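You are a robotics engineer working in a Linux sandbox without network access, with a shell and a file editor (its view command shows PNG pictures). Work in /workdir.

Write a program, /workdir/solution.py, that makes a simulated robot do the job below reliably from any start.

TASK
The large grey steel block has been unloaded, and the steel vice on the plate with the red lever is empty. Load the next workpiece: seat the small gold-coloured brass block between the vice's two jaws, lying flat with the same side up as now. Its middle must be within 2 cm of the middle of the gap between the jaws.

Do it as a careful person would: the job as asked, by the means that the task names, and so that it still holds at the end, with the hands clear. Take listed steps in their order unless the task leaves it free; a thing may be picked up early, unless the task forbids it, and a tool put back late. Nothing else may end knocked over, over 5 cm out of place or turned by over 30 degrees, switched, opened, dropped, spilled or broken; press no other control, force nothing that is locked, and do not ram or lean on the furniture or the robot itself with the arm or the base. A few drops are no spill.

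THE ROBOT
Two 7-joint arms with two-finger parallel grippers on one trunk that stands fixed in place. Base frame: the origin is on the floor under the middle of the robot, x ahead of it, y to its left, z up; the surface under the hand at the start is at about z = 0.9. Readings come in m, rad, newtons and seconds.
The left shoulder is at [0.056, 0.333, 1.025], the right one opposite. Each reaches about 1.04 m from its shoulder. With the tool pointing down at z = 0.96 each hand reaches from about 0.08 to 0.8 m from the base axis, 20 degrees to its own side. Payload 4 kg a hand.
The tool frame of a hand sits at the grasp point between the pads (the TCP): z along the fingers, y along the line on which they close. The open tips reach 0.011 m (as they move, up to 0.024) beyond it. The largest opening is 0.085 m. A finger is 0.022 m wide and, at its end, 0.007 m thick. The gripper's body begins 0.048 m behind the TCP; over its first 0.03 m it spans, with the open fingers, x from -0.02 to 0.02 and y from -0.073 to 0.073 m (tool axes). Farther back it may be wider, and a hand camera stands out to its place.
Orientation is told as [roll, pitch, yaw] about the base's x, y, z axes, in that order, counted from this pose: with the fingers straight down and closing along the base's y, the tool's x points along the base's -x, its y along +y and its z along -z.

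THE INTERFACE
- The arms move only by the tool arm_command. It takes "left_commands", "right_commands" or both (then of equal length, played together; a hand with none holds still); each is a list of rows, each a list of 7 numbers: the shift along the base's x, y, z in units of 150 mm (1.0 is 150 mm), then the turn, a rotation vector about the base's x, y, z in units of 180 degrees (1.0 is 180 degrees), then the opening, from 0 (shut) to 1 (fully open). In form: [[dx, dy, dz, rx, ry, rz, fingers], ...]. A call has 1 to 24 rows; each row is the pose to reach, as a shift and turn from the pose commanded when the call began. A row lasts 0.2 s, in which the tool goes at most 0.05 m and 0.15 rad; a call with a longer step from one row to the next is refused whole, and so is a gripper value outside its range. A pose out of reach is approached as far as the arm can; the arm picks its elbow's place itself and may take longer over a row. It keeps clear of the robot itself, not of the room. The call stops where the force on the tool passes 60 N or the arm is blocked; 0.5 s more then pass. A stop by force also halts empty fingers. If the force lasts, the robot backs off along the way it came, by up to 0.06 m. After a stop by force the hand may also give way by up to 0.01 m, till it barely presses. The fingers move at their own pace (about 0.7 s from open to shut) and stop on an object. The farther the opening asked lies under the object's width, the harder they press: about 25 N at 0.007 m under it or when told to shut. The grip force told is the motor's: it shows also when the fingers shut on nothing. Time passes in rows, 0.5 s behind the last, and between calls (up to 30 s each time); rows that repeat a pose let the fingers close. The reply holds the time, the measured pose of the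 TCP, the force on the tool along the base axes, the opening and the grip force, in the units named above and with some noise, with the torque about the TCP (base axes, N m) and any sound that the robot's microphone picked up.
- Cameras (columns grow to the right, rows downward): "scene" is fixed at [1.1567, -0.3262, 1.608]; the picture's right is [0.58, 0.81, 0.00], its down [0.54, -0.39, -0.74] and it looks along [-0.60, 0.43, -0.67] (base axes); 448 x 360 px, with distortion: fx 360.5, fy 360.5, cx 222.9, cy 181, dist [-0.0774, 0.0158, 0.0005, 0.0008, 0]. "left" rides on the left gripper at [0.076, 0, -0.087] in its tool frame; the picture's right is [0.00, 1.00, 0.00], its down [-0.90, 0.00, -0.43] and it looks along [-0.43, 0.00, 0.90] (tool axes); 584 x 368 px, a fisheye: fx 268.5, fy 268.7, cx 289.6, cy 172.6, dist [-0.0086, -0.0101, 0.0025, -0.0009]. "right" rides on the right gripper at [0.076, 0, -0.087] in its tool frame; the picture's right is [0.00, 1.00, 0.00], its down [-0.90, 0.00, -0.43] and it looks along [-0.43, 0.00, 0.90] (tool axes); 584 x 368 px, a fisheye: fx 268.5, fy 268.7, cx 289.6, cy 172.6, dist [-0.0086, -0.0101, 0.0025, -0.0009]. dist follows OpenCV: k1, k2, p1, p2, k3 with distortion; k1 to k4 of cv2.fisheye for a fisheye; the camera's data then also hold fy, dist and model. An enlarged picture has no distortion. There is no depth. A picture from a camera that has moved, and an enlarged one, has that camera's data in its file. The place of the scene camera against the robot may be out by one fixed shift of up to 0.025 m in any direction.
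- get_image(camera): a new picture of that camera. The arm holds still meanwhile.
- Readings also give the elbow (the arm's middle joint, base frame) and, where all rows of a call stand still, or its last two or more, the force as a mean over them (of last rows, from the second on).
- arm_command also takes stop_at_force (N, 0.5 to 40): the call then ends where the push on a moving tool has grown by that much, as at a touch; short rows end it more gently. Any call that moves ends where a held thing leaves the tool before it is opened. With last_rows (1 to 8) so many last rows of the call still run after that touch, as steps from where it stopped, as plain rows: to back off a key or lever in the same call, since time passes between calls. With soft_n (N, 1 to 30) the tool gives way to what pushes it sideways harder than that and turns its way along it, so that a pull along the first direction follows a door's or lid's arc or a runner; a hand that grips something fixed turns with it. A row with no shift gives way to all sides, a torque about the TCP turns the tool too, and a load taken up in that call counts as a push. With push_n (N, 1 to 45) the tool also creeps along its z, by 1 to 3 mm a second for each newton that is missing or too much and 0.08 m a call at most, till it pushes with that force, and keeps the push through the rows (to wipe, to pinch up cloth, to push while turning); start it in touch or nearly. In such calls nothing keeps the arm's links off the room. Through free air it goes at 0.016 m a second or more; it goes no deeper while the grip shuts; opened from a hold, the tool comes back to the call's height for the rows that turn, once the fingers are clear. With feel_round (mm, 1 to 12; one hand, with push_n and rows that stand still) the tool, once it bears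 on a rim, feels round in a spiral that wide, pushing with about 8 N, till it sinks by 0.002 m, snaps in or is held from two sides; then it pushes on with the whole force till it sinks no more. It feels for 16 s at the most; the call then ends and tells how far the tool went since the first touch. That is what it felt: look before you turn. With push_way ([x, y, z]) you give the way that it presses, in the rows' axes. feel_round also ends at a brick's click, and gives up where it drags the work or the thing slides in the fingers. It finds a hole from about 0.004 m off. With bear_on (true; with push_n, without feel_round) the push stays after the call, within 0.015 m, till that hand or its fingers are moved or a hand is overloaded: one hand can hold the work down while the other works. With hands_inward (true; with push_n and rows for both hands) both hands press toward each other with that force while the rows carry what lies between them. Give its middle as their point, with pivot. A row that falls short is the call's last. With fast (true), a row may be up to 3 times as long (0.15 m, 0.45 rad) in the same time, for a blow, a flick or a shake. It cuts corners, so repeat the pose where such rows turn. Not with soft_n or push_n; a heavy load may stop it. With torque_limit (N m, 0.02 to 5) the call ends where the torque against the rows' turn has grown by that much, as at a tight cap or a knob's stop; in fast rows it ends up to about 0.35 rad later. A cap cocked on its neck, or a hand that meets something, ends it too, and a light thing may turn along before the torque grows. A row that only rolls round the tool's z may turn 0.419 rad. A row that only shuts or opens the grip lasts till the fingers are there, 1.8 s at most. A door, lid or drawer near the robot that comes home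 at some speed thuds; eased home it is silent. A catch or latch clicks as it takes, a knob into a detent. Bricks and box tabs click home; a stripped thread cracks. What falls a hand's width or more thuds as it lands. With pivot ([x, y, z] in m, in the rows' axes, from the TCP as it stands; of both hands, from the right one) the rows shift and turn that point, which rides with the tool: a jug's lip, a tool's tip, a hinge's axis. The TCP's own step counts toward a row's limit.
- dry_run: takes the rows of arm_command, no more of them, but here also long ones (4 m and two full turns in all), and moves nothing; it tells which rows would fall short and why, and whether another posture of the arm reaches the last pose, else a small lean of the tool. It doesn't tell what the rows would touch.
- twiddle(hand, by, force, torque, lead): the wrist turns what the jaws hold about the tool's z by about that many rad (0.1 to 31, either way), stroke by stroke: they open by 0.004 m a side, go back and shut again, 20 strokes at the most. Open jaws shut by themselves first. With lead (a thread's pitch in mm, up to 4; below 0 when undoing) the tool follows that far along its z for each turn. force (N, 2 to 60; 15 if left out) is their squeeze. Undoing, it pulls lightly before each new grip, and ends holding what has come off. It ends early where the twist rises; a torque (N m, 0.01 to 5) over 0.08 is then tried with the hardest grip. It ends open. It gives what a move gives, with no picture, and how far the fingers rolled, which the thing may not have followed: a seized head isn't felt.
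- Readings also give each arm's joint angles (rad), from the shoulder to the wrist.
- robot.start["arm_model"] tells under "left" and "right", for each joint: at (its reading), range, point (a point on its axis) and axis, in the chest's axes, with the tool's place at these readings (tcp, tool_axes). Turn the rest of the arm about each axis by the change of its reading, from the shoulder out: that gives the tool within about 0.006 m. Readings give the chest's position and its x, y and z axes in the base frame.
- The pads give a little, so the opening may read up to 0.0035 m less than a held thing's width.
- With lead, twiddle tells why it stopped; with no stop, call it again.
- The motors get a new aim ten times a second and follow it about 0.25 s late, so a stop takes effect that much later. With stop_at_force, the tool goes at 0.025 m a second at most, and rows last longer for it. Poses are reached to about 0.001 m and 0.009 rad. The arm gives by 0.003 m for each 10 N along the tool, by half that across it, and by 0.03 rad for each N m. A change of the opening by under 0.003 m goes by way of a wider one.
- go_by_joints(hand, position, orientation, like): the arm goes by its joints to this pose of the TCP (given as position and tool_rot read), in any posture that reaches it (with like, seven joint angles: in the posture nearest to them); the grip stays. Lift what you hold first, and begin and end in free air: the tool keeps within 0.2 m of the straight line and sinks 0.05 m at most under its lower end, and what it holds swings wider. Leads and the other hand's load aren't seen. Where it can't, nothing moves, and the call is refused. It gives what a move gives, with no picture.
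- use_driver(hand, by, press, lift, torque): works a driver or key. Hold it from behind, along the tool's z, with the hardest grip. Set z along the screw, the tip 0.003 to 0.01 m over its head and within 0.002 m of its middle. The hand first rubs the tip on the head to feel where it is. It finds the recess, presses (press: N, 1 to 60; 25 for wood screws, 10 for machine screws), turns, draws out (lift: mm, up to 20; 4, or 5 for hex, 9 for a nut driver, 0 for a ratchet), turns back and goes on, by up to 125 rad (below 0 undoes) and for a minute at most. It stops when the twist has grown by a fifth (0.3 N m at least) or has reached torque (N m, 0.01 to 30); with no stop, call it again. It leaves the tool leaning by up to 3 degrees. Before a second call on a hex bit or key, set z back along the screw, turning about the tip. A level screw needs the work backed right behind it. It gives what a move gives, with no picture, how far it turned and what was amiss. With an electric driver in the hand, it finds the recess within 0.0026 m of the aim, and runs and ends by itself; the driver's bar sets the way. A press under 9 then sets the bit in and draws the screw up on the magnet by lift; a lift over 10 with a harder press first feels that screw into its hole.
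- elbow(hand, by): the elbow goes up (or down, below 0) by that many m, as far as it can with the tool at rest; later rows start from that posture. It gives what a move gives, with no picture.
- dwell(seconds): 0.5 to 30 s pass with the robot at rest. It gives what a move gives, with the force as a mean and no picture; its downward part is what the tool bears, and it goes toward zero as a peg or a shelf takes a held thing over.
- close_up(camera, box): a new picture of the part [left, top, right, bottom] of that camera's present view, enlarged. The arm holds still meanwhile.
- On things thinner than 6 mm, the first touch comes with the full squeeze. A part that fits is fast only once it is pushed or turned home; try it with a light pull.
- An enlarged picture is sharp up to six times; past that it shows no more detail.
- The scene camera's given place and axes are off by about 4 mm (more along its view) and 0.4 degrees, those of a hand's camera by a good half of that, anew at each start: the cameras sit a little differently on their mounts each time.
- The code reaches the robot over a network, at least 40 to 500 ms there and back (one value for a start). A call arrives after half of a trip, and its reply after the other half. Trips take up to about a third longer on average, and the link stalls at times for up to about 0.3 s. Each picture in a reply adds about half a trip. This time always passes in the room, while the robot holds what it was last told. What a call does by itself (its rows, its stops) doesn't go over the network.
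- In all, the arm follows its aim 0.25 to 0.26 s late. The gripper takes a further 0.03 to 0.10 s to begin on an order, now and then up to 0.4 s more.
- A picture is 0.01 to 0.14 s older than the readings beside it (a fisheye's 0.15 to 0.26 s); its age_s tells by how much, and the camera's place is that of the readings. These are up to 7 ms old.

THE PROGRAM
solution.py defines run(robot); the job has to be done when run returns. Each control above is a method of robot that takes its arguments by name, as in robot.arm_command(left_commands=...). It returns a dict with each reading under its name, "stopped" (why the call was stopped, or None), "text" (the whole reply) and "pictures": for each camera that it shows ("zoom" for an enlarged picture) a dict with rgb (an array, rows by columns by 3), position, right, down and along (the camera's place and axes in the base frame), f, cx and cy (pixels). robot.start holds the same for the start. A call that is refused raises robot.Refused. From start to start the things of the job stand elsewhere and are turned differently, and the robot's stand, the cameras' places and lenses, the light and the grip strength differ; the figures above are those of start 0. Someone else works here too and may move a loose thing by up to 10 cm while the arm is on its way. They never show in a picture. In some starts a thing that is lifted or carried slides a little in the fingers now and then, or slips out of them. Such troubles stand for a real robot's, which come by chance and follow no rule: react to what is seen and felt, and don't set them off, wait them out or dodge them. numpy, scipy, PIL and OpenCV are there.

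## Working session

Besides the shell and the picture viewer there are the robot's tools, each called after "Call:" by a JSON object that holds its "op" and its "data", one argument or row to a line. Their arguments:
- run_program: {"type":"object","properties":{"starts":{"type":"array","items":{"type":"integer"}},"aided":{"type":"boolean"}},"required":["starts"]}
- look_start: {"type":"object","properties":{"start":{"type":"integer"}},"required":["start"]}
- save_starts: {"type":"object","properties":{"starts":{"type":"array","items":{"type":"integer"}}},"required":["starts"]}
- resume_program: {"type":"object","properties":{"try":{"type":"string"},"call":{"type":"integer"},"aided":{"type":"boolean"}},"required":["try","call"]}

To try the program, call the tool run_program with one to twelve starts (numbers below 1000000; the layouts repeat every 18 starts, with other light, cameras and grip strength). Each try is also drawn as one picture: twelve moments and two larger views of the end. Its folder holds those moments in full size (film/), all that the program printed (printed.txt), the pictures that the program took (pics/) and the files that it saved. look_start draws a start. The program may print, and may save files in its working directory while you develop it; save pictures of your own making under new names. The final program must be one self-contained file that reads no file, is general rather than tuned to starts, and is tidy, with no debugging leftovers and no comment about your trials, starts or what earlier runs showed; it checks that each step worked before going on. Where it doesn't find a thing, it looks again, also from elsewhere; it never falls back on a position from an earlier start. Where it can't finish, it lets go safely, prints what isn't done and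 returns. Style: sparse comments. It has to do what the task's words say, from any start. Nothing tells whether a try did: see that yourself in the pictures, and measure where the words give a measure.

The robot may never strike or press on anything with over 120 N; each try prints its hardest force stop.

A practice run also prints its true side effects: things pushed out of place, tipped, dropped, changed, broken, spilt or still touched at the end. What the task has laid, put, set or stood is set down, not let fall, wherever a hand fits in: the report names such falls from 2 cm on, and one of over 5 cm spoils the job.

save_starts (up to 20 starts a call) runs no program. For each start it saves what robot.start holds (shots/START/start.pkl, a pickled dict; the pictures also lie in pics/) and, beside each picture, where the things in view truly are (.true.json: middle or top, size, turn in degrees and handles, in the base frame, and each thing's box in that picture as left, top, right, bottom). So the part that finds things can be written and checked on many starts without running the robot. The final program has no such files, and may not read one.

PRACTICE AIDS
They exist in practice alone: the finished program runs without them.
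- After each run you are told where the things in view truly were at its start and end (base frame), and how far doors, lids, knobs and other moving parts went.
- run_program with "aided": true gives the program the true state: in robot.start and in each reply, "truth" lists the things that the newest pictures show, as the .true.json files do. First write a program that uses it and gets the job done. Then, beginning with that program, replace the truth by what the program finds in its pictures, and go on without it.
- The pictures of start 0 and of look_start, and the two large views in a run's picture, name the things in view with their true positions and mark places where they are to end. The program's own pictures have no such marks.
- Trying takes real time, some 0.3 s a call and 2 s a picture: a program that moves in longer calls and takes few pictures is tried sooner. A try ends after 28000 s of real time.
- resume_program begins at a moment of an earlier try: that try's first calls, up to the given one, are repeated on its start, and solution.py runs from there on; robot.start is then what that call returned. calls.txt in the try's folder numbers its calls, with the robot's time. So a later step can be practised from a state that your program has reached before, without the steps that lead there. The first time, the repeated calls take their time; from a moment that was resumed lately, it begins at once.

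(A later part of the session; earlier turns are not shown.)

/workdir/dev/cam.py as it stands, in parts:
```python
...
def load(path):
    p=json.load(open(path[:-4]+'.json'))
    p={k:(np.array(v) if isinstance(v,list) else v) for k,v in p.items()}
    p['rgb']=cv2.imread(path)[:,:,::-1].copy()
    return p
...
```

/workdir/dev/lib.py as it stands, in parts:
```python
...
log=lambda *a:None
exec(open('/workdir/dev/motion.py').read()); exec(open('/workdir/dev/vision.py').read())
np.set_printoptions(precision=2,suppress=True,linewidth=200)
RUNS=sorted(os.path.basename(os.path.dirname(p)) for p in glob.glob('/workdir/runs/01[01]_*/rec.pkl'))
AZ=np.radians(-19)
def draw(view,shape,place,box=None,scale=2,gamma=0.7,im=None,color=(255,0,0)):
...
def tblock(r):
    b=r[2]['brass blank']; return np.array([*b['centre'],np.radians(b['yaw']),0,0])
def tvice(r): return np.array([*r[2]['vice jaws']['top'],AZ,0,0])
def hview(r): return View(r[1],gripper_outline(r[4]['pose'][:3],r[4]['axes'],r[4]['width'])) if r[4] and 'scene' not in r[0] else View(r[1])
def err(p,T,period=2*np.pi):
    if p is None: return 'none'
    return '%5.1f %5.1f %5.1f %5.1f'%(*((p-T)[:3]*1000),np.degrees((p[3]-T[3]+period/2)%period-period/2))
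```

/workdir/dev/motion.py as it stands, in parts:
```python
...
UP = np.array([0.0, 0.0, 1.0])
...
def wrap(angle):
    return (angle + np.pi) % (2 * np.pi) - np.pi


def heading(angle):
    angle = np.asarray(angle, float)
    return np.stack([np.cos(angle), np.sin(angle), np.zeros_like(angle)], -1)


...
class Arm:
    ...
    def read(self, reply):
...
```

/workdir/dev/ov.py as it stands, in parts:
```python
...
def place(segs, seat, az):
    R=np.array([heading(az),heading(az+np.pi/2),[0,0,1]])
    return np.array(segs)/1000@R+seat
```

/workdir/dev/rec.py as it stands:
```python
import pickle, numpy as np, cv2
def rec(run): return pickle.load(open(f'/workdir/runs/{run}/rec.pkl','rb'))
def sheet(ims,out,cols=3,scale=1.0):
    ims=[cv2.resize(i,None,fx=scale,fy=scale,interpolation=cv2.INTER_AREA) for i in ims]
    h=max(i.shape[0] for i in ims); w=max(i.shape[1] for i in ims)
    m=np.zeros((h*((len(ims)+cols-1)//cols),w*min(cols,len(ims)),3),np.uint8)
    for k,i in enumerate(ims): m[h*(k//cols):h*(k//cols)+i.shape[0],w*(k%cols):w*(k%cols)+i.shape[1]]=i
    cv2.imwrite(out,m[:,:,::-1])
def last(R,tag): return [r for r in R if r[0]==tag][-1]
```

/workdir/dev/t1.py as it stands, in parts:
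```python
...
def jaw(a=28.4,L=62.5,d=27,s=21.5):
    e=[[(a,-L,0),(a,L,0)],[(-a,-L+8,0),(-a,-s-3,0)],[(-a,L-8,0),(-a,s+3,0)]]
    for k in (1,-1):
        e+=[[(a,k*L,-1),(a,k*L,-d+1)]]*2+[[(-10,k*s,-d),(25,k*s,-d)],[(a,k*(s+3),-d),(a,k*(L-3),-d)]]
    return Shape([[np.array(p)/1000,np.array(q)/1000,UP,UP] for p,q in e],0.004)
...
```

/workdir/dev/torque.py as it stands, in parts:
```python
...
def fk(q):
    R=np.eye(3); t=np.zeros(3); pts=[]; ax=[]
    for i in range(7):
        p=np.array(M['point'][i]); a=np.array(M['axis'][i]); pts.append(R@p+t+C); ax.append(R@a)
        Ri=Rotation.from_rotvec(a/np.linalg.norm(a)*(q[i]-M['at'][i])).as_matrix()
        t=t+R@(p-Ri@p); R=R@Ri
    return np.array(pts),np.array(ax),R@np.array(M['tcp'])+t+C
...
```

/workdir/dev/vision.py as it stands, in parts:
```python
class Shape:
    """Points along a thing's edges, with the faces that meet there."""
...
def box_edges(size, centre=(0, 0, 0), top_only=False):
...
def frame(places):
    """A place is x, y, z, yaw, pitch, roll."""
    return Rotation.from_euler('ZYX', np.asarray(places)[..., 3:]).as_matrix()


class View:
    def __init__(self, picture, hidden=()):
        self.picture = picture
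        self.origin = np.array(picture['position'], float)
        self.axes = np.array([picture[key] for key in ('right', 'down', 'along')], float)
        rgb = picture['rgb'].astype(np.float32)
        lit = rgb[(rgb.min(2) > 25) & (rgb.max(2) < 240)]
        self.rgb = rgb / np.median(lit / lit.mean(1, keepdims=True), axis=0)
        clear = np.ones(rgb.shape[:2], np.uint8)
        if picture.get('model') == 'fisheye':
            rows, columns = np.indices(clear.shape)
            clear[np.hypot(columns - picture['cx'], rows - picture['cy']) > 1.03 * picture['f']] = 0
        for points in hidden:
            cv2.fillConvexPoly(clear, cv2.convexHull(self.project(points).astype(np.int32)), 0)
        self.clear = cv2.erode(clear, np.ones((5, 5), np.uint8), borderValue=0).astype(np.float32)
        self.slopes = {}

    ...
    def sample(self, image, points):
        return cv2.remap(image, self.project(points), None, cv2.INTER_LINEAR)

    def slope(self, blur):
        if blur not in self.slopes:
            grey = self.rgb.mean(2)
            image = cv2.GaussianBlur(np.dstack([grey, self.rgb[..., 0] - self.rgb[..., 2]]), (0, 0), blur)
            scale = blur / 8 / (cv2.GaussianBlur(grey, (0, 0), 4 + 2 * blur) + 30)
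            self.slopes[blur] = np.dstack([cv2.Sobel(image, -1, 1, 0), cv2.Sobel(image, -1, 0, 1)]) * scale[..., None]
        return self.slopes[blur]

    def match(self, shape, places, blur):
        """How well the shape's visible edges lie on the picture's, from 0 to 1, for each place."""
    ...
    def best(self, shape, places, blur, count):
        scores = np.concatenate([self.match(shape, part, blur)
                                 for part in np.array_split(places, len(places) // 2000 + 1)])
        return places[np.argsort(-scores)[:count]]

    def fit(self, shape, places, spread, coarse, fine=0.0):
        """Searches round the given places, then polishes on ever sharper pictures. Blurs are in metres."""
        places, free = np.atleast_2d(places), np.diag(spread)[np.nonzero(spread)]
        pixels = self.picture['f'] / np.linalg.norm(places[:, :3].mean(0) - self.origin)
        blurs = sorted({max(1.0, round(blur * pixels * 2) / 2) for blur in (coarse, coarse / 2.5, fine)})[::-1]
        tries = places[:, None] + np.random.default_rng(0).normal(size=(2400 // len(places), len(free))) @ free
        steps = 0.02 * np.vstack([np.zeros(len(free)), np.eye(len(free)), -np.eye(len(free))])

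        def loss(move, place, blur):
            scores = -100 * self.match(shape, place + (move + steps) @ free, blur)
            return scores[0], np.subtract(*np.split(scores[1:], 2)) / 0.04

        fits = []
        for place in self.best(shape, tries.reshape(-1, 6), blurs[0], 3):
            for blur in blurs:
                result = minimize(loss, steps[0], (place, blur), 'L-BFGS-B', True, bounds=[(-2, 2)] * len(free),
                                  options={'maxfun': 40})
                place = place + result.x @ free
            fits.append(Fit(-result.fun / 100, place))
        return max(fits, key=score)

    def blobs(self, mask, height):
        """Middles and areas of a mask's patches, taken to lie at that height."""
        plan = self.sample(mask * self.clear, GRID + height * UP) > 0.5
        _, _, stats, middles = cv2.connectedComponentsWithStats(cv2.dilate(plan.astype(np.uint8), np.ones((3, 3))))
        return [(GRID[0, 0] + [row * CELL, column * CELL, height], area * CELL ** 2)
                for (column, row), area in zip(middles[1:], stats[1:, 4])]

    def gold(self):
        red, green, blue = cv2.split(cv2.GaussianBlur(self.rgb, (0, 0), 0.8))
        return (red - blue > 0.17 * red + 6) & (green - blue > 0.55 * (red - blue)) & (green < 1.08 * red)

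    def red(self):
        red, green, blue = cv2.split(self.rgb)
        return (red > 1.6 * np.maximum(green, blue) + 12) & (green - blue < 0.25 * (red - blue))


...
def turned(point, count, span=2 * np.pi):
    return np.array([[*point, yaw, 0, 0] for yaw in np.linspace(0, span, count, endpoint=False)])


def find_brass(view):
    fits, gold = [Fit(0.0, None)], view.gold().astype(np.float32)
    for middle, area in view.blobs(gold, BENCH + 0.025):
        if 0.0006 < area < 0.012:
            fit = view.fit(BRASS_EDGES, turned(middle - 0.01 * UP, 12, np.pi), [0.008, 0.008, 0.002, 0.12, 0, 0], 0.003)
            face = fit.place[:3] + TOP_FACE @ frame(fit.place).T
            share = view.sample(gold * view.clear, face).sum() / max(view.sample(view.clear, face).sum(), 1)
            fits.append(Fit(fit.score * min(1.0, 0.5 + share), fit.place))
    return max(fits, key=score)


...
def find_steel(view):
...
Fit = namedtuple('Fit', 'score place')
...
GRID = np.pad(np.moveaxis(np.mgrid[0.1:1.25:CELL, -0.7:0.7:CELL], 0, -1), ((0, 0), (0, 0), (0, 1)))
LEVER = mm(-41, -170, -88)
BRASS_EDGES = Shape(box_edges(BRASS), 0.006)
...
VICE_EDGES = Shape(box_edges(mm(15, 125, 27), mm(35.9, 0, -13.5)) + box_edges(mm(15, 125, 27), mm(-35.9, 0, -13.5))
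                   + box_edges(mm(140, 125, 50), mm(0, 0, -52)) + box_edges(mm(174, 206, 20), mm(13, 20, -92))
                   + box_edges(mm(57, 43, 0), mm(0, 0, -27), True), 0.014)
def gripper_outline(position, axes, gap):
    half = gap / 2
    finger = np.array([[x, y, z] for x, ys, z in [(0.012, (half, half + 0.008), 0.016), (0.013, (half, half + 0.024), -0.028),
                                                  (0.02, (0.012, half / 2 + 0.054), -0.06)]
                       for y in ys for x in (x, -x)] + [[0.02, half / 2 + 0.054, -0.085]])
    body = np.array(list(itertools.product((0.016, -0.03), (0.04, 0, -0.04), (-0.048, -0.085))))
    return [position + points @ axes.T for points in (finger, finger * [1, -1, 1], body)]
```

```bash
cd /workdir/dev; cat > t5.py <<'E'
from lib import *
for run in RUNS:
    R=rec(run); o=run[4:].ljust(8); t=time.time()
    for tag in ('scene2','survey1','survey2'):
        r=last(R,tag); v=hview(r); T=tvice(r)
        for m,a in v.blobs(v.red().astype(np.float32),0.924):
            if a<0.0002: continue
            places=turned(m,90); places[:,:3]-=frame(places)@LEVER
            lever=np.linalg.norm(m-T[:3]-frame(T)@LEVER)<0.05
            if lever: places=places[abs(wrap(places[:,3]-AZ))>0.4]
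            o+=' %s%s %.0f %.2f'%(tag[-3:],'L' if lever else ' ',a*1e6,v.fit(VICE_EDGES, places, [0.008, 0.008, 0.003, 0.04, 0, 0], 0.005).score)
    print(o)
E
cat > t6.py <<'E'
from lib import *
for run in RUNS:
    R=rec(run); o=run[4:].ljust(8); t=time.time()
    for tag in ('scene2','survey1','survey2','hover','released'):
        r=[x for x in R if x[0]==tag]
        if not r: continue
        r=r[-1]; f=find_brass(hview(r)); o+=' | %.2f %s'%(f.score,err(f.place,tblock(r),np.pi).ljust(24))
    print(o,'%.1f'%(time.time()-t))
for run in RUNS:
    R=rec(run); o=run[4:].ljust(8); t=time.time()
    for tag in ('scene2','survey1'):
        r=last(R,tag); b=r[2]['large grey steel block']; f=find_steel(hview(r)); o+=' | %.2f %s'%(f.score,err(f.place,np.array([*b['centre'],np.radians(b['yaw']),0,0]),np.pi).ljust(27))
    print(o,'%.1f'%(time.time()-t))
E
python3 t5.py > /tmp/a.txt & python3 t6.py; wait; cat /tmp/a.txt
```

```text
start0   | 0.57  -5.6 -24.1   1.8   1.0  | 0.65  -1.4   2.9  -2.7   0.7  | 0.25 669.5 -91.5  -1.4  23.3  | 0.48   0.5   0.4  -5.2   0.1  | 0.59  -1.7   0.2  -0.8   0.0  2.6
start1   | 0.62  -9.5  -8.8  -2.5  -1.2  | 0.63   2.0   2.0  -3.0  -0.7  | 0.52   1.1   2.9   2.0  -3.9  | 0.49   1.4   0.5  -2.8  -0.4  | 0.59   0.2   0.1   0.4  -0.4  3.2
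start13  | 0.60   0.7  -4.2   0.5   1.3  | 0.59   0.5  -0.7  -2.7   0.2  | 0.46   1.2  -1.3  -0.1  -0.2  | 0.57 139.6 -45.5  -2.6   8.1  | 0.50  -0.7  -0.9  -1.1  -0.2  4.7
start8   | 0.62  25.4   8.8  -1.0   0.2  | 0.40  -1.3   2.7  -2.2  -0.4  | 0.32 537.3 -29.4   1.4 -19.9  | 0.49   1.4   2.3  -2.9   0.2  | 0.64   0.6   2.5  -0.2   0.8  2.8
start20  | 0.68  -4.3  18.3   0.2  -0.7  | 0.61   2.6   2.0  -1.0   0.3  | 0.66   0.1   1.2  -0.4  -0.0  | 0.52  -1.0   1.4   1.8   0.1  | 0.64   1.7  -1.9   1.9  -0.2  3.9
start21  | 0.63  11.7 -20.5   0.4  -0.4  | 0.60   1.9  -2.2  -7.7  -0.2  | 0.33 497.9  53.8   0.0 -32.0  | 0.51   1.6   0.7  -2.4  -0.2  | 0.58   1.5   0.2   2.8   0.1  3.9
start22  | 0.62  11.6   4.8  -2.5   0.8  | 0.23 127.1 -284.4  -4.9 -78.6 | 0.33 567.7  25.8  -0.0  -9.3  | 0.50  -0.4   0.2  -1.5   0.3  3.2
start23  | 0.59 -13.8  -5.5  -1.2   0.9  | 0.64   2.8   2.2  -7.8   1.7  | 0.32 701.2 -29.4   0.2   1.2  | 0.66   5.7  -1.2  -3.0   0.2  3.1
start24  | 0.64   1.8  13.5  -7.6  -1.1  | 0.61   1.2  -1.5  -2.8  -0.1  | 0.33 499.2 -92.8   0.8  89.0  | 0.52   1.3  -3.3  -2.5  -0.4  | 0.64  -0.4  -1.8  -3.9   0.1  3.0
start25  | 0.61 -12.8  10.3   0.1  -0.6  | 0.52  -0.2  -2.0   0.9   1.1  | 0.33 486.6 -187.7   1.4  11.0 | 0.53   2.8  -1.1  -6.4   0.0  | 0.67  -3.2   1.5  -7.3   0.3  4.3
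start27  | 0.60   5.2   0.7   0.1  -0.0  | 0.21   2.7   2.9  -1.8   1.3  | 0.29 611.8  49.7   1.1  87.1  | 0.69   4.4   0.1  -4.8   0.1  | 0.58   1.6   1.6  -6.1   0.2  5.0
start28  | 0.63  -9.1   5.7  -2.6  -1.4  | 0.72   4.6  -1.2   1.2  -1.0  | 0.33 703.1  56.9   0.6 -60.8  | 0.57   5.1  -3.8  -4.1  -0.6  | 0.68  -2.3  -1.9  -3.4  -0.1  4.0
start29  | 0.63 -12.3   0.8  -1.1   1.4  | 0.68   1.3  -0.4  -2.2   1.3  | 0.30 660.1 121.7   1.5  75.2  | 0.70   2.5  -1.0  -1.3   0.3  | 0.63   2.0  -1.3  -1.8   0.6  4.4
start30  | 0.56  20.6  -7.4  -2.5   0.4  | 0.22  -2.4   0.2  -0.9  -0.7  | 0.29 607.4  71.0   0.1  30.3  | 0.50  -1.4   1.8  -2.0  -0.3  | 0.69  -1.5   1.7  -0.3  -0.7  3.4
start32  | 0.61   4.8   5.5   1.3   0.1  | 0.61   1.1   0.7  -1.8   0.1  | 0.33 649.1 -127.4   1.4  64.5 | 0.53   0.0  -0.2   1.7  -0.2  | 0.68  -0.6  -2.1   0.0  -0.3  3.0
start33  | 0.58   9.2  -6.4  -1.4   0.7  | 0.66   0.6   5.5   0.3  -0.3  | 0.33 621.3 -124.3   0.1 -23.6 | 0.51   3.2   3.4  -2.3  -0.5  | 0.67   2.8   3.3  -0.2  -0.2  3.3
start0   | 0.52  -5.7 -23.1  -0.8   0.5     | 0.55  -1.5   4.4  -2.0   0.2     8.6
start1   | 0.53  -8.4 -10.8  -2.7   1.0     | 0.61   0.7   4.1  -3.2   0.1     5.7
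start13  | 0.57 645.2 143.0  -3.1  26.9     | 0.59  -2.4   2.0  -6.1   0.3     5.8
start8   | 0.47 -196.7 -247.7  -3.1 -89.6   | 0.57  -2.0   4.2  -2.5   0.3     5.1
start20  | 0.57  -4.2  17.7   3.0   0.6     | 0.47   0.7   2.5   0.1   0.2     5.0
start21  | 0.51  10.8 -22.2   1.4   1.5     | 0.54   1.6   3.0  -1.1  -0.2     5.0
start22  | 0.52  12.1   4.2  -4.0  -0.3     | 0.56  -0.3   2.6  -1.0  -0.0     5.1
start23  | 0.44 -49.4 326.2   3.3 -19.5     | 0.56   3.9   2.1  -4.9  -0.2     5.2
start24  | 0.57   3.9  18.2   0.9  -0.1     | 0.54  -0.5  -1.4  -4.6   0.2     5.5
start25  | 0.54  -9.7   8.5   5.4  -0.2     | 0.57  -2.7  -0.5  -7.1   0.6     5.3
start27  | 0.51   6.9  -0.7   0.9   0.4     | 0.53   1.2   2.6  -6.4   0.1     5.5
start28  | 0.46 561.0 227.7   0.5 -14.5     | 0.53   2.2  -2.5  -4.1  -0.1     5.6
start29  | 0.51 630.1 128.6   1.0  28.3     | 0.50   1.1  -0.2  -2.7  -0.0     5.4
start30  | 0.52  25.8 -14.2  -2.1   0.8     | 0.56  -1.9   4.9  -2.2  -0.3     5.4
start32  | 0.52   3.5   5.1  -0.6  -0.2     | 0.52   0.9   0.5   0.5   0.2     5.5
start33  | 0.56  11.9  -9.6   0.2  -0.2     | 0.54  -0.1   6.9  -0.4  -0.3     5.4
start0   ne2  4347 0.12 ne2L 1629 0.30 ey1  3258 0.13 ey2L 1485 0.23
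start1   ne2  3168 0.12 ne2L 1566 0.16 ey1  3231 0.14 ey2L 1710 0.24
start13  ne2  3969 0.16 ne2L 1521 0.21 ey1  3303 0.14 ey2L 1656 0.24
start8   ne2  4662 0.17 ne2L 1575 0.19 ey1  3663 0.16 ey2L 1674 0.24
start20  ne2  3699 0.14 ne2L 1629 0.20 ey1  3501 0.16 ey2L 1575 0.23
start21  ne2  3654 0.16 ne2L 1476 0.24 ey1  3519 0.12 ey2L 1656 0.24
start22  ne2  3384 0.19 ne2L 1422 0.19 ey1  3204 0.11 ey2L 1665 0.21
start23  ne2  3978 0.20 ne2L 1395 0.19 ey1  3240 0.21 ey2L 1665 0.24
start24  ne2  3492 0.20 ne2L 1503 0.21 ey1  3420 0.10 ey2L 1638 0.23
start25  ne2  4212 0.15 ne2L 1629 0.24 ey1  3348 0.17 ey2L 1638 0.24
start27  ne2  3339 0.19 ne2L 1350 0.15 ey1  3186 0.19 ey2L 1647 0.24
start28  ne2  3411 0.14 ne2L 1818 0.16 ey1  3294 0.17 ey2L 1584 0.24
start29  ne2  4185 0.14 ne2L 1530 0.25 ey1  3186 0.13 ey2L 1602 0.23
start30  ne2  4671 0.14 ne2L 1773 0.34 ey1  3474 0.17 ey2L 1647 0.22
start32  ne2  3744 0.19 ne2L 1431 0.20 ey1  3195 0.13 ey2L 1656 0.24
start33  ne2  3492 0.12 ne2L 1602 0.21 ey1  3384 0.12 ey2L 1656 0.24
```

```bash
cd /workdir/dev; cat > t7.py <<'E'
from lib import *
ims=[]
for run,tag in (('010_start13','hover'),('011_start22','survey1'),('011_start27','survey1'),('010_start8','survey1')):
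    r=last(rec(run),tag); v=hview(r); f=find_brass(v)
    im=draw(v,BRASS_EDGES,f.place,None,1.25,1.0)
    g=cv2.resize(v.gold().astype(np.uint8),None,fx=1.25,fy=1.25,interpolation=cv2.INTER_NEAREST)
    cv2.drawContours(im,cv2.findContours(g,cv2.RETR_LIST,cv2.CHAIN_APPROX_NONE)[0],-1,(0,255,0),1)
    ims.append(im)
sheet(ims,'/tmp/m.png',2)
E
python3 t7.py
```

```text
(no output)
```

View /tmp/m.png

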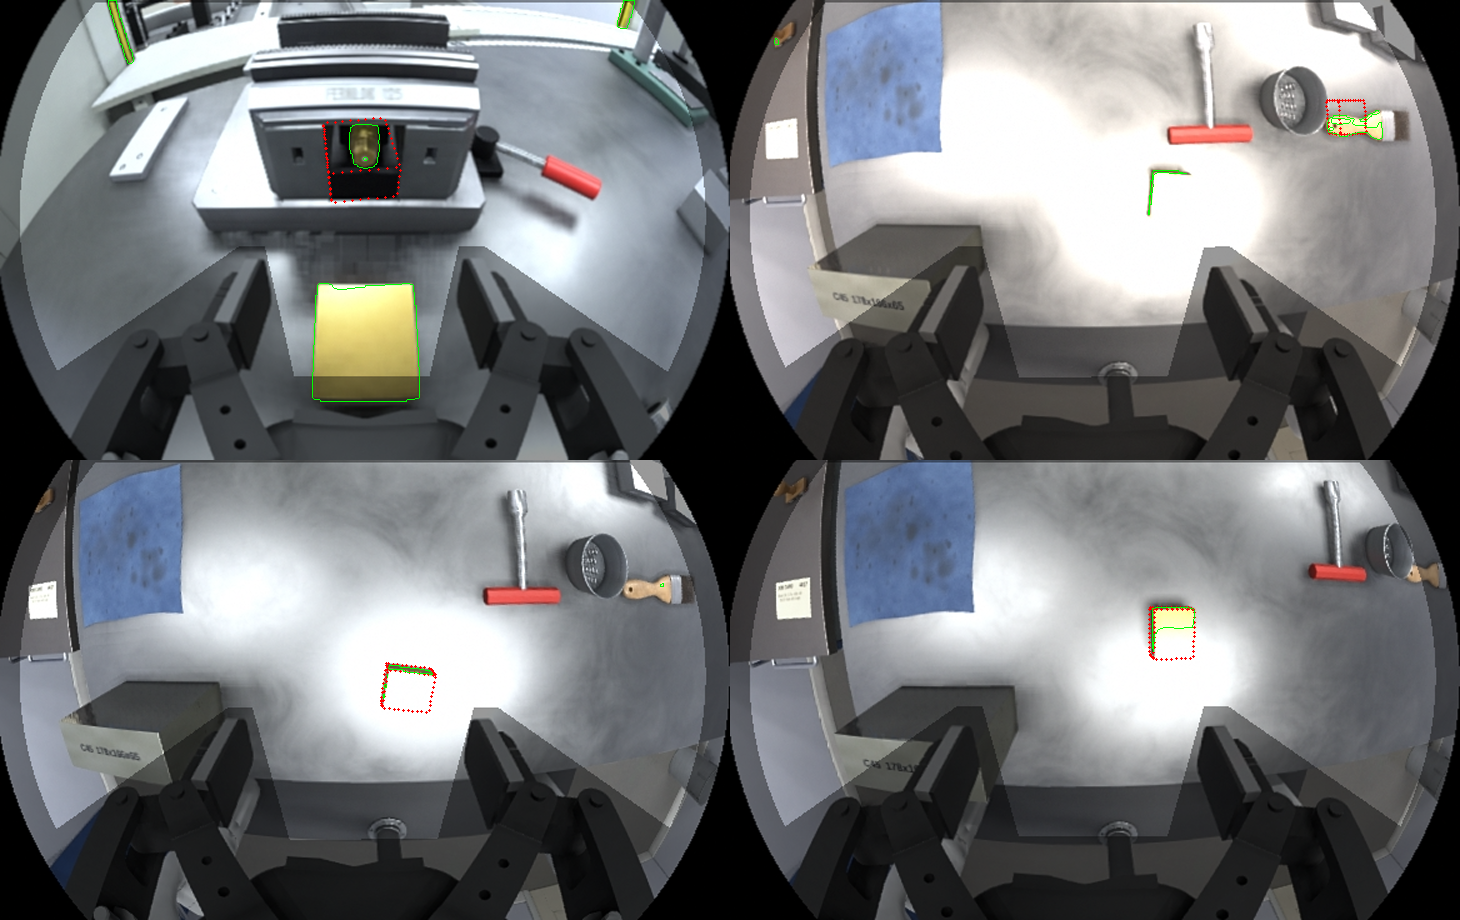

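```bash
cd /workdir/dev; python3 - <<'E'
s=open('vision.py').read()
s=s.replace("(0.016, -0.03), (0.04, 0, -0.04)","(0.012, -0.03), (0.03, -0.03)")
s=s.replace("""            share = view.sample(gold * view.clear, face).sum() / max(view.sample(view.clear, face).sum(), 1)
            fits.append(Fit(fit.score * min(1.0, 0.5 + share), fit.place))""","""            share = view.sample(np.maximum(gold, view.glare) * view.clear, face).sum() / max(view.sample(view.clear, face).sum(), 1)
            fits.append(Fit(fit.score * share, fit.place))""")
s=s.replace("        self.slopes = {}","        self.glare = cv2.blur(rgb[..., 1], (3, 3)) > max(215, rgb[..., 1].max() - 10)\n        self.slopes = {}")
open('vision.py','w').write(s)
E
cat > t8.py <<'E'
from lib import *
ims=[]
for run in RUNS[:12]:
    R=rec(run); E=[]
    for tag in ('survey1','survey2'):
        r=last(R,tag); v=hview(r)
        e=np.linalg.norm(v.slope(1.0),axis=2)*v.clear
        E.append(v.sample(e,GRID+0.91*UP))
    e=np.maximum(*E)
    im=np.dstack([e>0.02,e>0.035,e>0.06]).astype(np.uint8)*255
    ims.append(im[:290,80:400][::-1,::-1])
sheet(ims,'/tmp/m.png',4,1.2)
E
python3 t8.py
```

```text
(no output)
```

View /tmp/m.png

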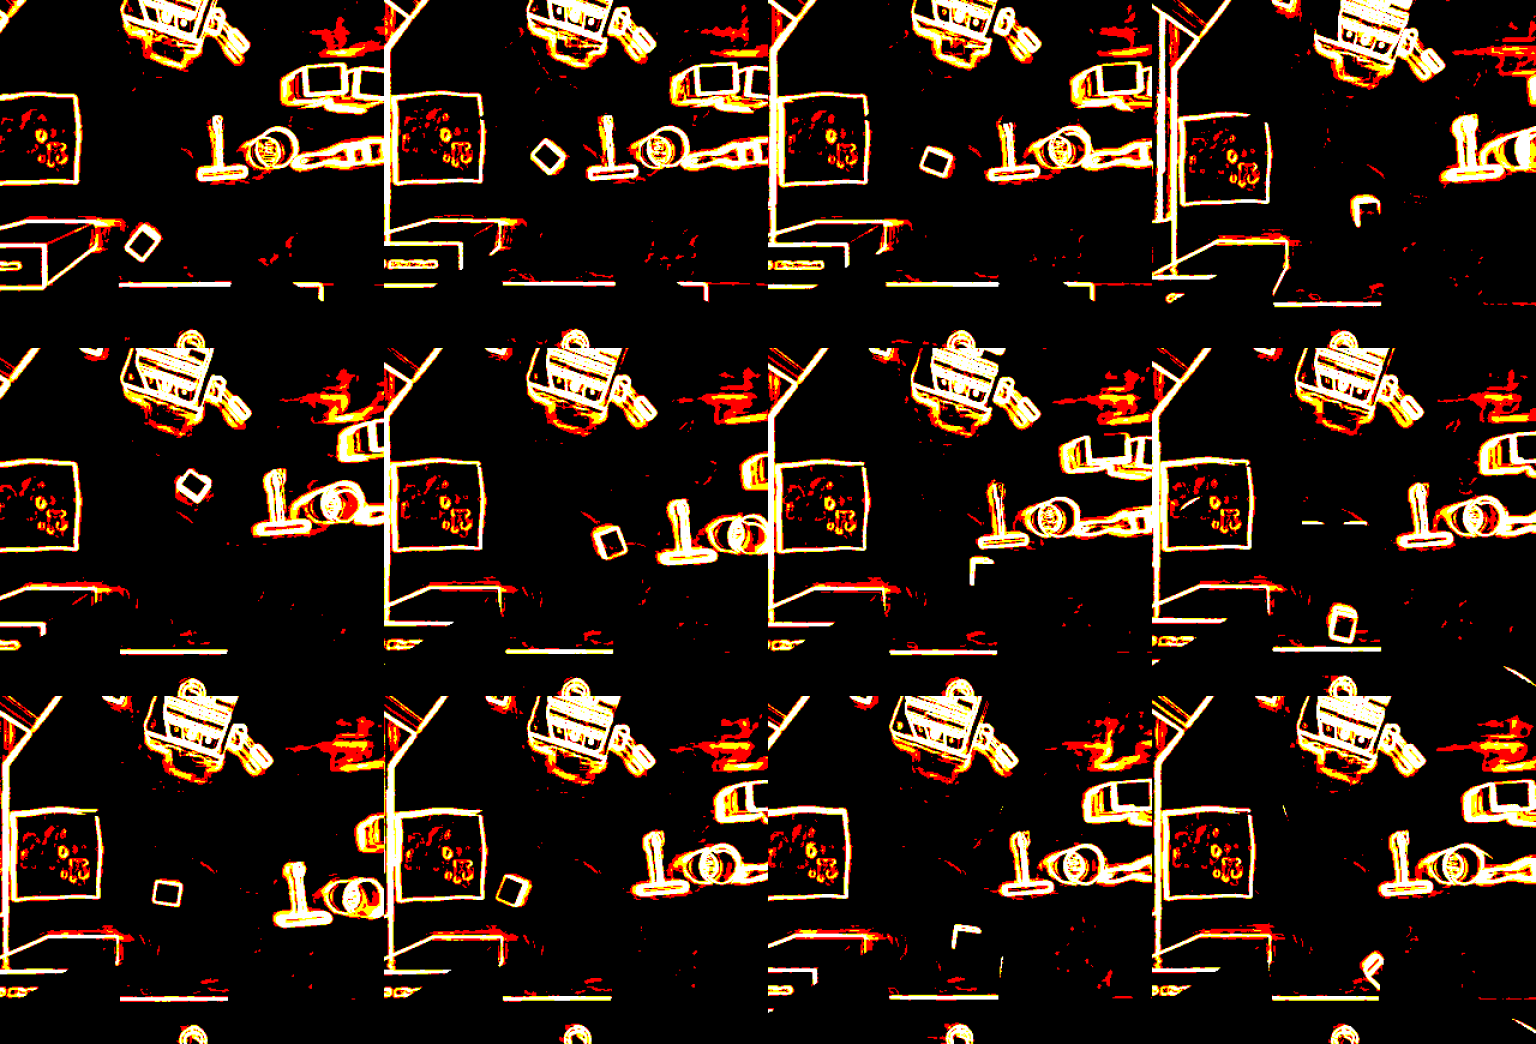

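```bash
cd /workdir/dev; grep -l TEXT ../runs/011_*/log.txt; cat > clear.py <<'E'
import re,sys,glob,pickle,os
exec(open('/workdir/dev/torque.py').read().split("if __name__")[0])
import json
def steel(start):
    T=json.load(open(f'/workdir/shots/{start%18}/pics/000_scene.true.json'))
    T=T['things'] if isinstance(T,dict) else T
    return np.array([t for t in T if t['name'].startswith('large')][0]['centre'])
for f in sorted(glob.glob(f'/workdir/runs/{sys.argv[1]}_*/log.txt')):
    c=steel(int(re.search(r'start(\d+)',f)[1])); best=(9,); low=9
    for l in open(f):
        m=re.search(r' q \[([^]]*)\]',l)
        if not m: continue
        q=np.array(m[1].split(),float); p,a,T=fk(q)
        if p[3][1]<-0.25 or q[0]==0: continue
        for name,A,B,r in (('upper',p[1],p[3],.068),('fore',p[3],p[5],.05),('hand',p[5],T-0.08*(T-p[5])/.31,.048)):
            P=A+np.linspace(0,1,30)[:,None]*(B-A)
            d=np.linalg.norm(np.maximum(abs(P-c)-[.0325,.089,.083],0),axis=1).min()-r
            if d<best[0]: best=(round(d,3),name,T,q)
    print(f.split('/')[-2],*best)
E
python3 clear.py 011
python3 - <<'E'
s=open('vision.py').read()
s=s.replace("""        places, free = np.atleast_2d(places), np.diag(spread)[np.nonzero(spread)]
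""","""        places, free = np.atleast_2d(places), np.diag(spread)[np.nonzero(spread)]
        free[:, :3] = free[:, :3] @ frame(places[0] * [1, 1, 1, 1, 0, 0]).T
""")
open('vision.py','w').write(s)
E
cat > t9.py <<'E'
from lib import *
from t1 import jaw
J=jaw(); V={}; G={}
for run in RUNS:
    R=rec(run); r=last(R,'vice_near_zoom'); T=tvice(r); V[run]=View(r[1]).fit(J,T,[.004,.004,.004,.02,0,0],.002).place-T
    G[run]=last(R,'gripped')
for L,W in ((60,50),(60,49.4),(59.4,49.4),(59.4,50),(60,49)):
    S=Shape(box_edges(np.array([L,W,30])/1000,top_only=True),0.004); rows=[]
    for run in RUNS:
        r=G[run]; T=tblock(r); T[3]=r[4]['pose'][3]
        f=View(r[1]).fit(S,T,[.005,.002,.008,.01,.1,0],.002); d=f.place-T-V[run]
        rows.append([f.score,*(d[:3]@frame(T)*1000),np.degrees(f.place[4])])
    rows=np.array(rows); print(L,W,rows.mean(0),rows.std(0))
E
python3 t9.py
```

```text
011_start20 0.045 upper [0.897 0.051 1.034] [ 0.244  0.923 -0.215  0.826  0.302  0.522 -0.159]
011_start21 0.04 upper [0.898 0.001 1.033] [ 0.276  0.953 -0.312  0.86   0.646  0.415 -0.461]
011_start22 0.051 upper [0.898 0.002 1.032] [ 0.527  0.939  0.367  0.881 -0.489  0.394  0.227]
011_start23 0.046 upper [0.899 0.001 1.038] [ 0.627  0.986  0.686  0.84  -0.871  0.527  0.386]
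011_start24 0.042 upper [0.897 0.001 1.04 ] [ 0.293  0.944 -0.264  0.841  0.531  0.429 -0.377]
011_start25 0.016 hand [0.412 0.172 0.941] [ 0.234  0.318 -0.239  1.852  0.089  0.983 -0.195]
011_start27 0.044 upper [0.897 0.052 1.035] [ 0.199  0.927 -0.319  0.848  0.433  0.503 -0.216]
011_start28 0.051 upper [ 0.897 -0.     1.039] [ 0.435  0.922  0.119  0.867 -0.077  0.377 -0.023]
011_start29 0.028 upper [0.893 0.052 1.036] [ 0.072  0.998 -0.752  0.833  0.974  0.644 -0.466]
011_start30 0.048 upper [0.899 0.001 1.035] [ 0.429  0.935  0.11   0.838 -0.054  0.407 -0.04 ]
011_start32 0.026 hand [0.31  0.187 0.984] [-0.209  0.07  -0.757  2.023  0.054  1.07   0.855]
011_start33 0.031 upper [0.898 0.001 1.041] [ 0.197  0.99  -0.571  0.827  0.951  0.517 -0.585]
60 50 [ 0.72  0.07  0.11 -0.62 -0.9 ] [0.02 0.63 0.67 0.64 0.44]
60 49.4 [ 0.72 -0.42  0.13  0.38  0.35] [0.02 0.59 0.68 0.61 0.23]
59.4 49.4 [ 0.72 -0.38  0.11  0.6  -0.57] [0.02 0.58 0.68 0.62 0.5 ]
59.4 50 [ 0.71  0.11  0.12 -0.34 -1.78] [0.03 0.6  0.68 0.61 0.32]
60 49 [ 0.72 -0.72  0.13  1.12  1.22] [0.02 0.59 0.68 0.62 0.31]
```

```bash
cd /workdir/dev; cat > t9.py <<'E'
from lib import *
from t1 import jaw
J=jaw(); S=Shape(box_edges(np.array([60,49.5,30])/1000,top_only=True),0.004)
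out={}
for run in RUNS:
    R=rec(run); rows=[]
    for tag in ('gripped','lifted','before_zoom','before2','over','above','touch'):
        r=last(R,tag); T=tblock(r); T[3]=r[4]['pose'][3]
        if r[2]['brass blank']['tilt']>10: continue
        f=View(r[1]).fit(S,T,[.005,.002,.008,.01,.1,0],.002); d=f.place-T
        rows.append([f.score,*(d[:3]@frame(T)*1000)])
    rows=np.array(rows); out[run]=rows.mean(0)
    r=last(R,'vice_near_zoom'); T=tvice(r); f=View(r[1]).fit(J,T,[.004,.004,.004,.02,0,0],.002); v=(f.place-T)[:3]@frame(T)*1000
    print(run[4:].ljust(8),rows.mean(0),rows.std(0),round(f.score,2),v,v-rows.mean(0)[1:])
pickle.dump(out,open('blockerr.pkl','wb'))
E
python3 t9.py
```

```text
start0   [ 0.73 -1.09 -0.17 -3.33] [0.03 0.22 0.18 0.46] 0.71 [-0.45  0.73 -3.48] [ 0.64  0.9  -0.15]
start1   [ 0.68  1.99  0.19 -0.28] [0.1  1.1  0.15 1.54] 0.76 [ 1.6   0.53 -1.76] [-0.4   0.34 -1.48]
start13  [ 0.68  1.7  -0.92 -0.44] [0.11 1.34 0.24 1.57] 0.72 [ 1.24 -1.47 -3.37] [-0.46 -0.56 -2.94]
start8   [ 0.76 -0.79  1.84 -0.81] [0.02 0.27 0.17 0.34] 0.75 [-0.38  1.78 -0.67] [ 0.41 -0.06  0.13]
start20  [ 0.73 -0.93  1.24  2.58] [0.02 0.33 0.3  0.18] 0.73 [-0.14  0.89  1.66] [ 0.79 -0.35 -0.92]
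start21  [ 0.73 -0.9   0.56  2.29] [0.02 0.44 0.22 0.37] 0.74 [-0.3   0.56  2.55] [0.6  0.   0.27]
start22  [ 0.75 -1.03 -0.58 -0.21] [0.02 0.46 0.28 0.25] 0.75 [-0.7  -0.42 -0.46] [ 0.33  0.16 -0.26]
start23  [ 0.7   5.11  0.57 -1.57] [0.01 0.31 0.24 0.23] 0.74 [ 5.64  0.32 -2.45] [ 0.53 -0.25 -0.87]
start24  [ 0.74  1.82 -1.75 -1.88] [0.02 0.35 0.31 0.35] 0.73 [ 2.24 -2.36 -1.93] [ 0.41 -0.61 -0.04]
start25  [ 0.76  2.52  0.42 -6.2 ] [0.02 0.53 0.15 0.31] 0.75 [ 2.85 -0.34 -6.04] [ 0.33 -0.76  0.16]
start27  [ 0.76  3.07  1.94 -4.29] [0.02 0.24 0.34 0.28] 0.77 [ 3.6   1.48 -3.79] [ 0.53 -0.46  0.5 ]
start28  [ 0.77  3.33 -3.33 -1.88] [0.02 0.49 0.35 0.29] 0.76 [ 3.54 -3.48 -1.53] [ 0.21 -0.15  0.35]
start29  [ 0.76  1.7  -1.23 -1.41] [0.03 0.44 0.16 0.33] 0.76 [ 2.67 -1.29 -1.33] [ 0.97 -0.06  0.08]
start30  [ 0.77 -3.23  0.   -0.56] [0.02 0.24 0.18 0.23] 0.76 [-2.5  -0.11 -0.52] [ 0.73 -0.11  0.05]
start32  [ 0.75 -1.15 -1.53  2.42] [0.03 0.24 0.59 0.22] 0.75 [-0.17 -1.43  1.51] [ 0.98  0.1  -0.91]
start33  [ 0.75 -1.1   4.07  0.58] [0.02 0.31 0.15 0.28] 0.75 [-0.33  4.03  0.52] [ 0.77 -0.04 -0.06]
```

```bash
cd /workdir/dev; cat > t10.py <<'E'
from lib import *
S=Shape(box_edges(np.array([60,49.5,30])/1000,top_only=True),0.004); ims=[]
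for run in ('010_start1','010_start13'):
    R=rec(run)
    for tag in ('before_zoom','before2','touch'):
        r=last(R,tag); T=tblock(r); T[3]=r[4]['pose'][3]; v=View(r[1])
        f=v.fit(S,T,[.005,.002,.008,.01,.1,0],.002); print(run,tag,round(f.score,2),(f.place-T)[:3]@frame(T)*1000,np.degrees(f.place[4]))
        ims.append(draw(v,S,f.place,(40,20,544,524),1,1.0))
sheet(ims,'/tmp/m.png',3)
E
python3 t10.py
```

```text
010_start1 before_zoom 0.8 [ 1.4   0.25 -1.27] -1.0654360602055655
010_start1 before2 0.78 [ 1.33  0.05 -1.83] -1.4844043771747624
010_start1 touch 0.57 [3.13 0.4  1.59] -8.829549168860565
010_start13 before_zoom 0.79 [ 0.88 -0.45 -2.08] -1.0033468637016785
010_start13 before2 0.73 [ 0.42 -1.04 -1.62] -0.9114804167754513
010_start13 touch 0.57 [ 2.73 -1.11  0.65] -8.67010989611776
```

View /tmp/m.png

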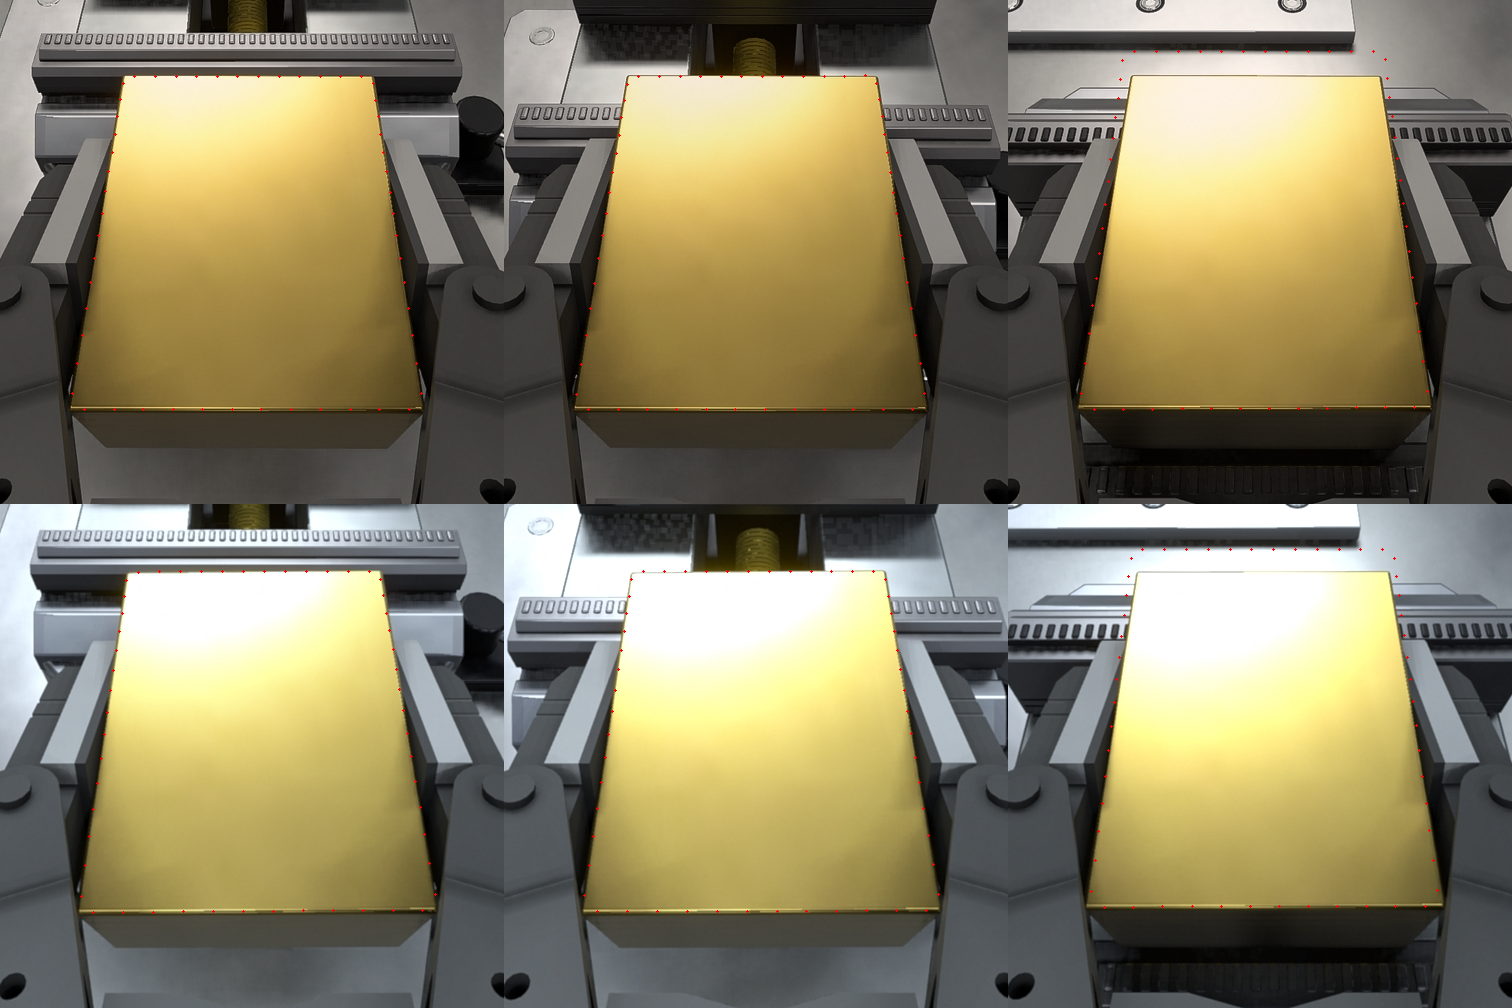

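```bash
cd /workdir/dev; python3 - <<'E'
s=open('vision.py').read()
a=s.index("        tries = places[:, None] + np.random"); b=s.index("    def blobs(")
s=s[:a]+'''        tries = places[:, None] + np.random.default_rng(0).normal(size=(2000 // len(places), len(free))) @ free
        tries = np.vstack([places, *tries])
        steps = 0.02 * np.vstack([np.zeros(len(free)), np.eye(len(free)), -np.eye(len(free))])

        def loss(move, place, blur):
            scores = -100 * self.match(shape, place + (move + steps) @ free, blur)
            return scores[0], np.subtract(*np.split(scores[1:], 2)) / 0.04

        def polish(place, blur):
            result = minimize(loss, steps[0], (place, blur), 'L-BFGS-B', True, bounds=[(-2, 2)] * len(free),
                              options={'maxfun': 40})
            return Fit(-result.fun / 100, place + result.x @ free)

        fits = []
        for blur in blurs:
            starts = [fit.place for fit in fits] + list(self.best(shape, tries, blur, 2))
            fits = [polish(place, blur) for place in starts]
        return max(fits, key=score)

'''+s[b:]
s=s.replace("def fit(self, shape, places, spread, coarse, fine=0.0):","def fit(self, shape, places, spread, coarse):")
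s=s.replace("""        blurs = sorted({max(1.0, round(blur * pixels * 2) / 2) for blur in (coarse, coarse / 2.5, fine)})[::-1]
""","""        blurs = sorted({max(1.0, round(coarse * pixels * share * 2) / 2) for share in (1, 0.4, 0.13)}, reverse=True)
""")
s=s.replace("Blurs are in metres.","The first blur is in metres.")
open('vision.py','w').write(s)
E
cat > t11.py <<'E'
from lib import *
S=Shape(box_edges(np.array([60,49.5,30])/1000,top_only=True),0.004)
rng=np.random.default_rng(0); bad=0; n=0; t=time.time()
for run in RUNS[int(sys.argv[1])::2]:
    R=rec(run)
    for tag in ('gripped','before_zoom','before2','touch'):
        r=last(R,tag); T=tblock(r); T[3]=r[4]['pose'][3]; v=View(r[1])
        if r[2]['brass blank']['tilt']>10: continue
        f0=v.fit(S,T,[.004,.002,.004,.01,.03,0],.0015)
        for k in range(3):
            P=f0.place.copy(); P[2]+=rng.uniform(0,0.022); P[:3]+=rng.normal()*0.003*heading(P[3]); P[4]+=rng.normal()*0.1
            f=v.fit(S,P,[.005,.0005,.012,.004,.12,0],.002); n+=1
            d=f.place-f0.place
            if np.linalg.norm(d[:3])>0.0006: bad+=1; print(run,tag,round(f0.score,2),round(f.score,2),d[:3]@frame(T)*1000,np.degrees(d[4]).round(1),'|',(P-f0.place)[:3]*1000, np.degrees((P-f0.place)[4]).round(1))
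print(bad,n,(time.time()-t)/n)
E
export OMP_NUM_THREADS=1; python3 t11.py 0 > /tmp/a.txt & python3 t11.py 1; wait; cat /tmp/a.txt
```

```text
0 93 0.4401945221808649
0 96 0.4307236870129903
```

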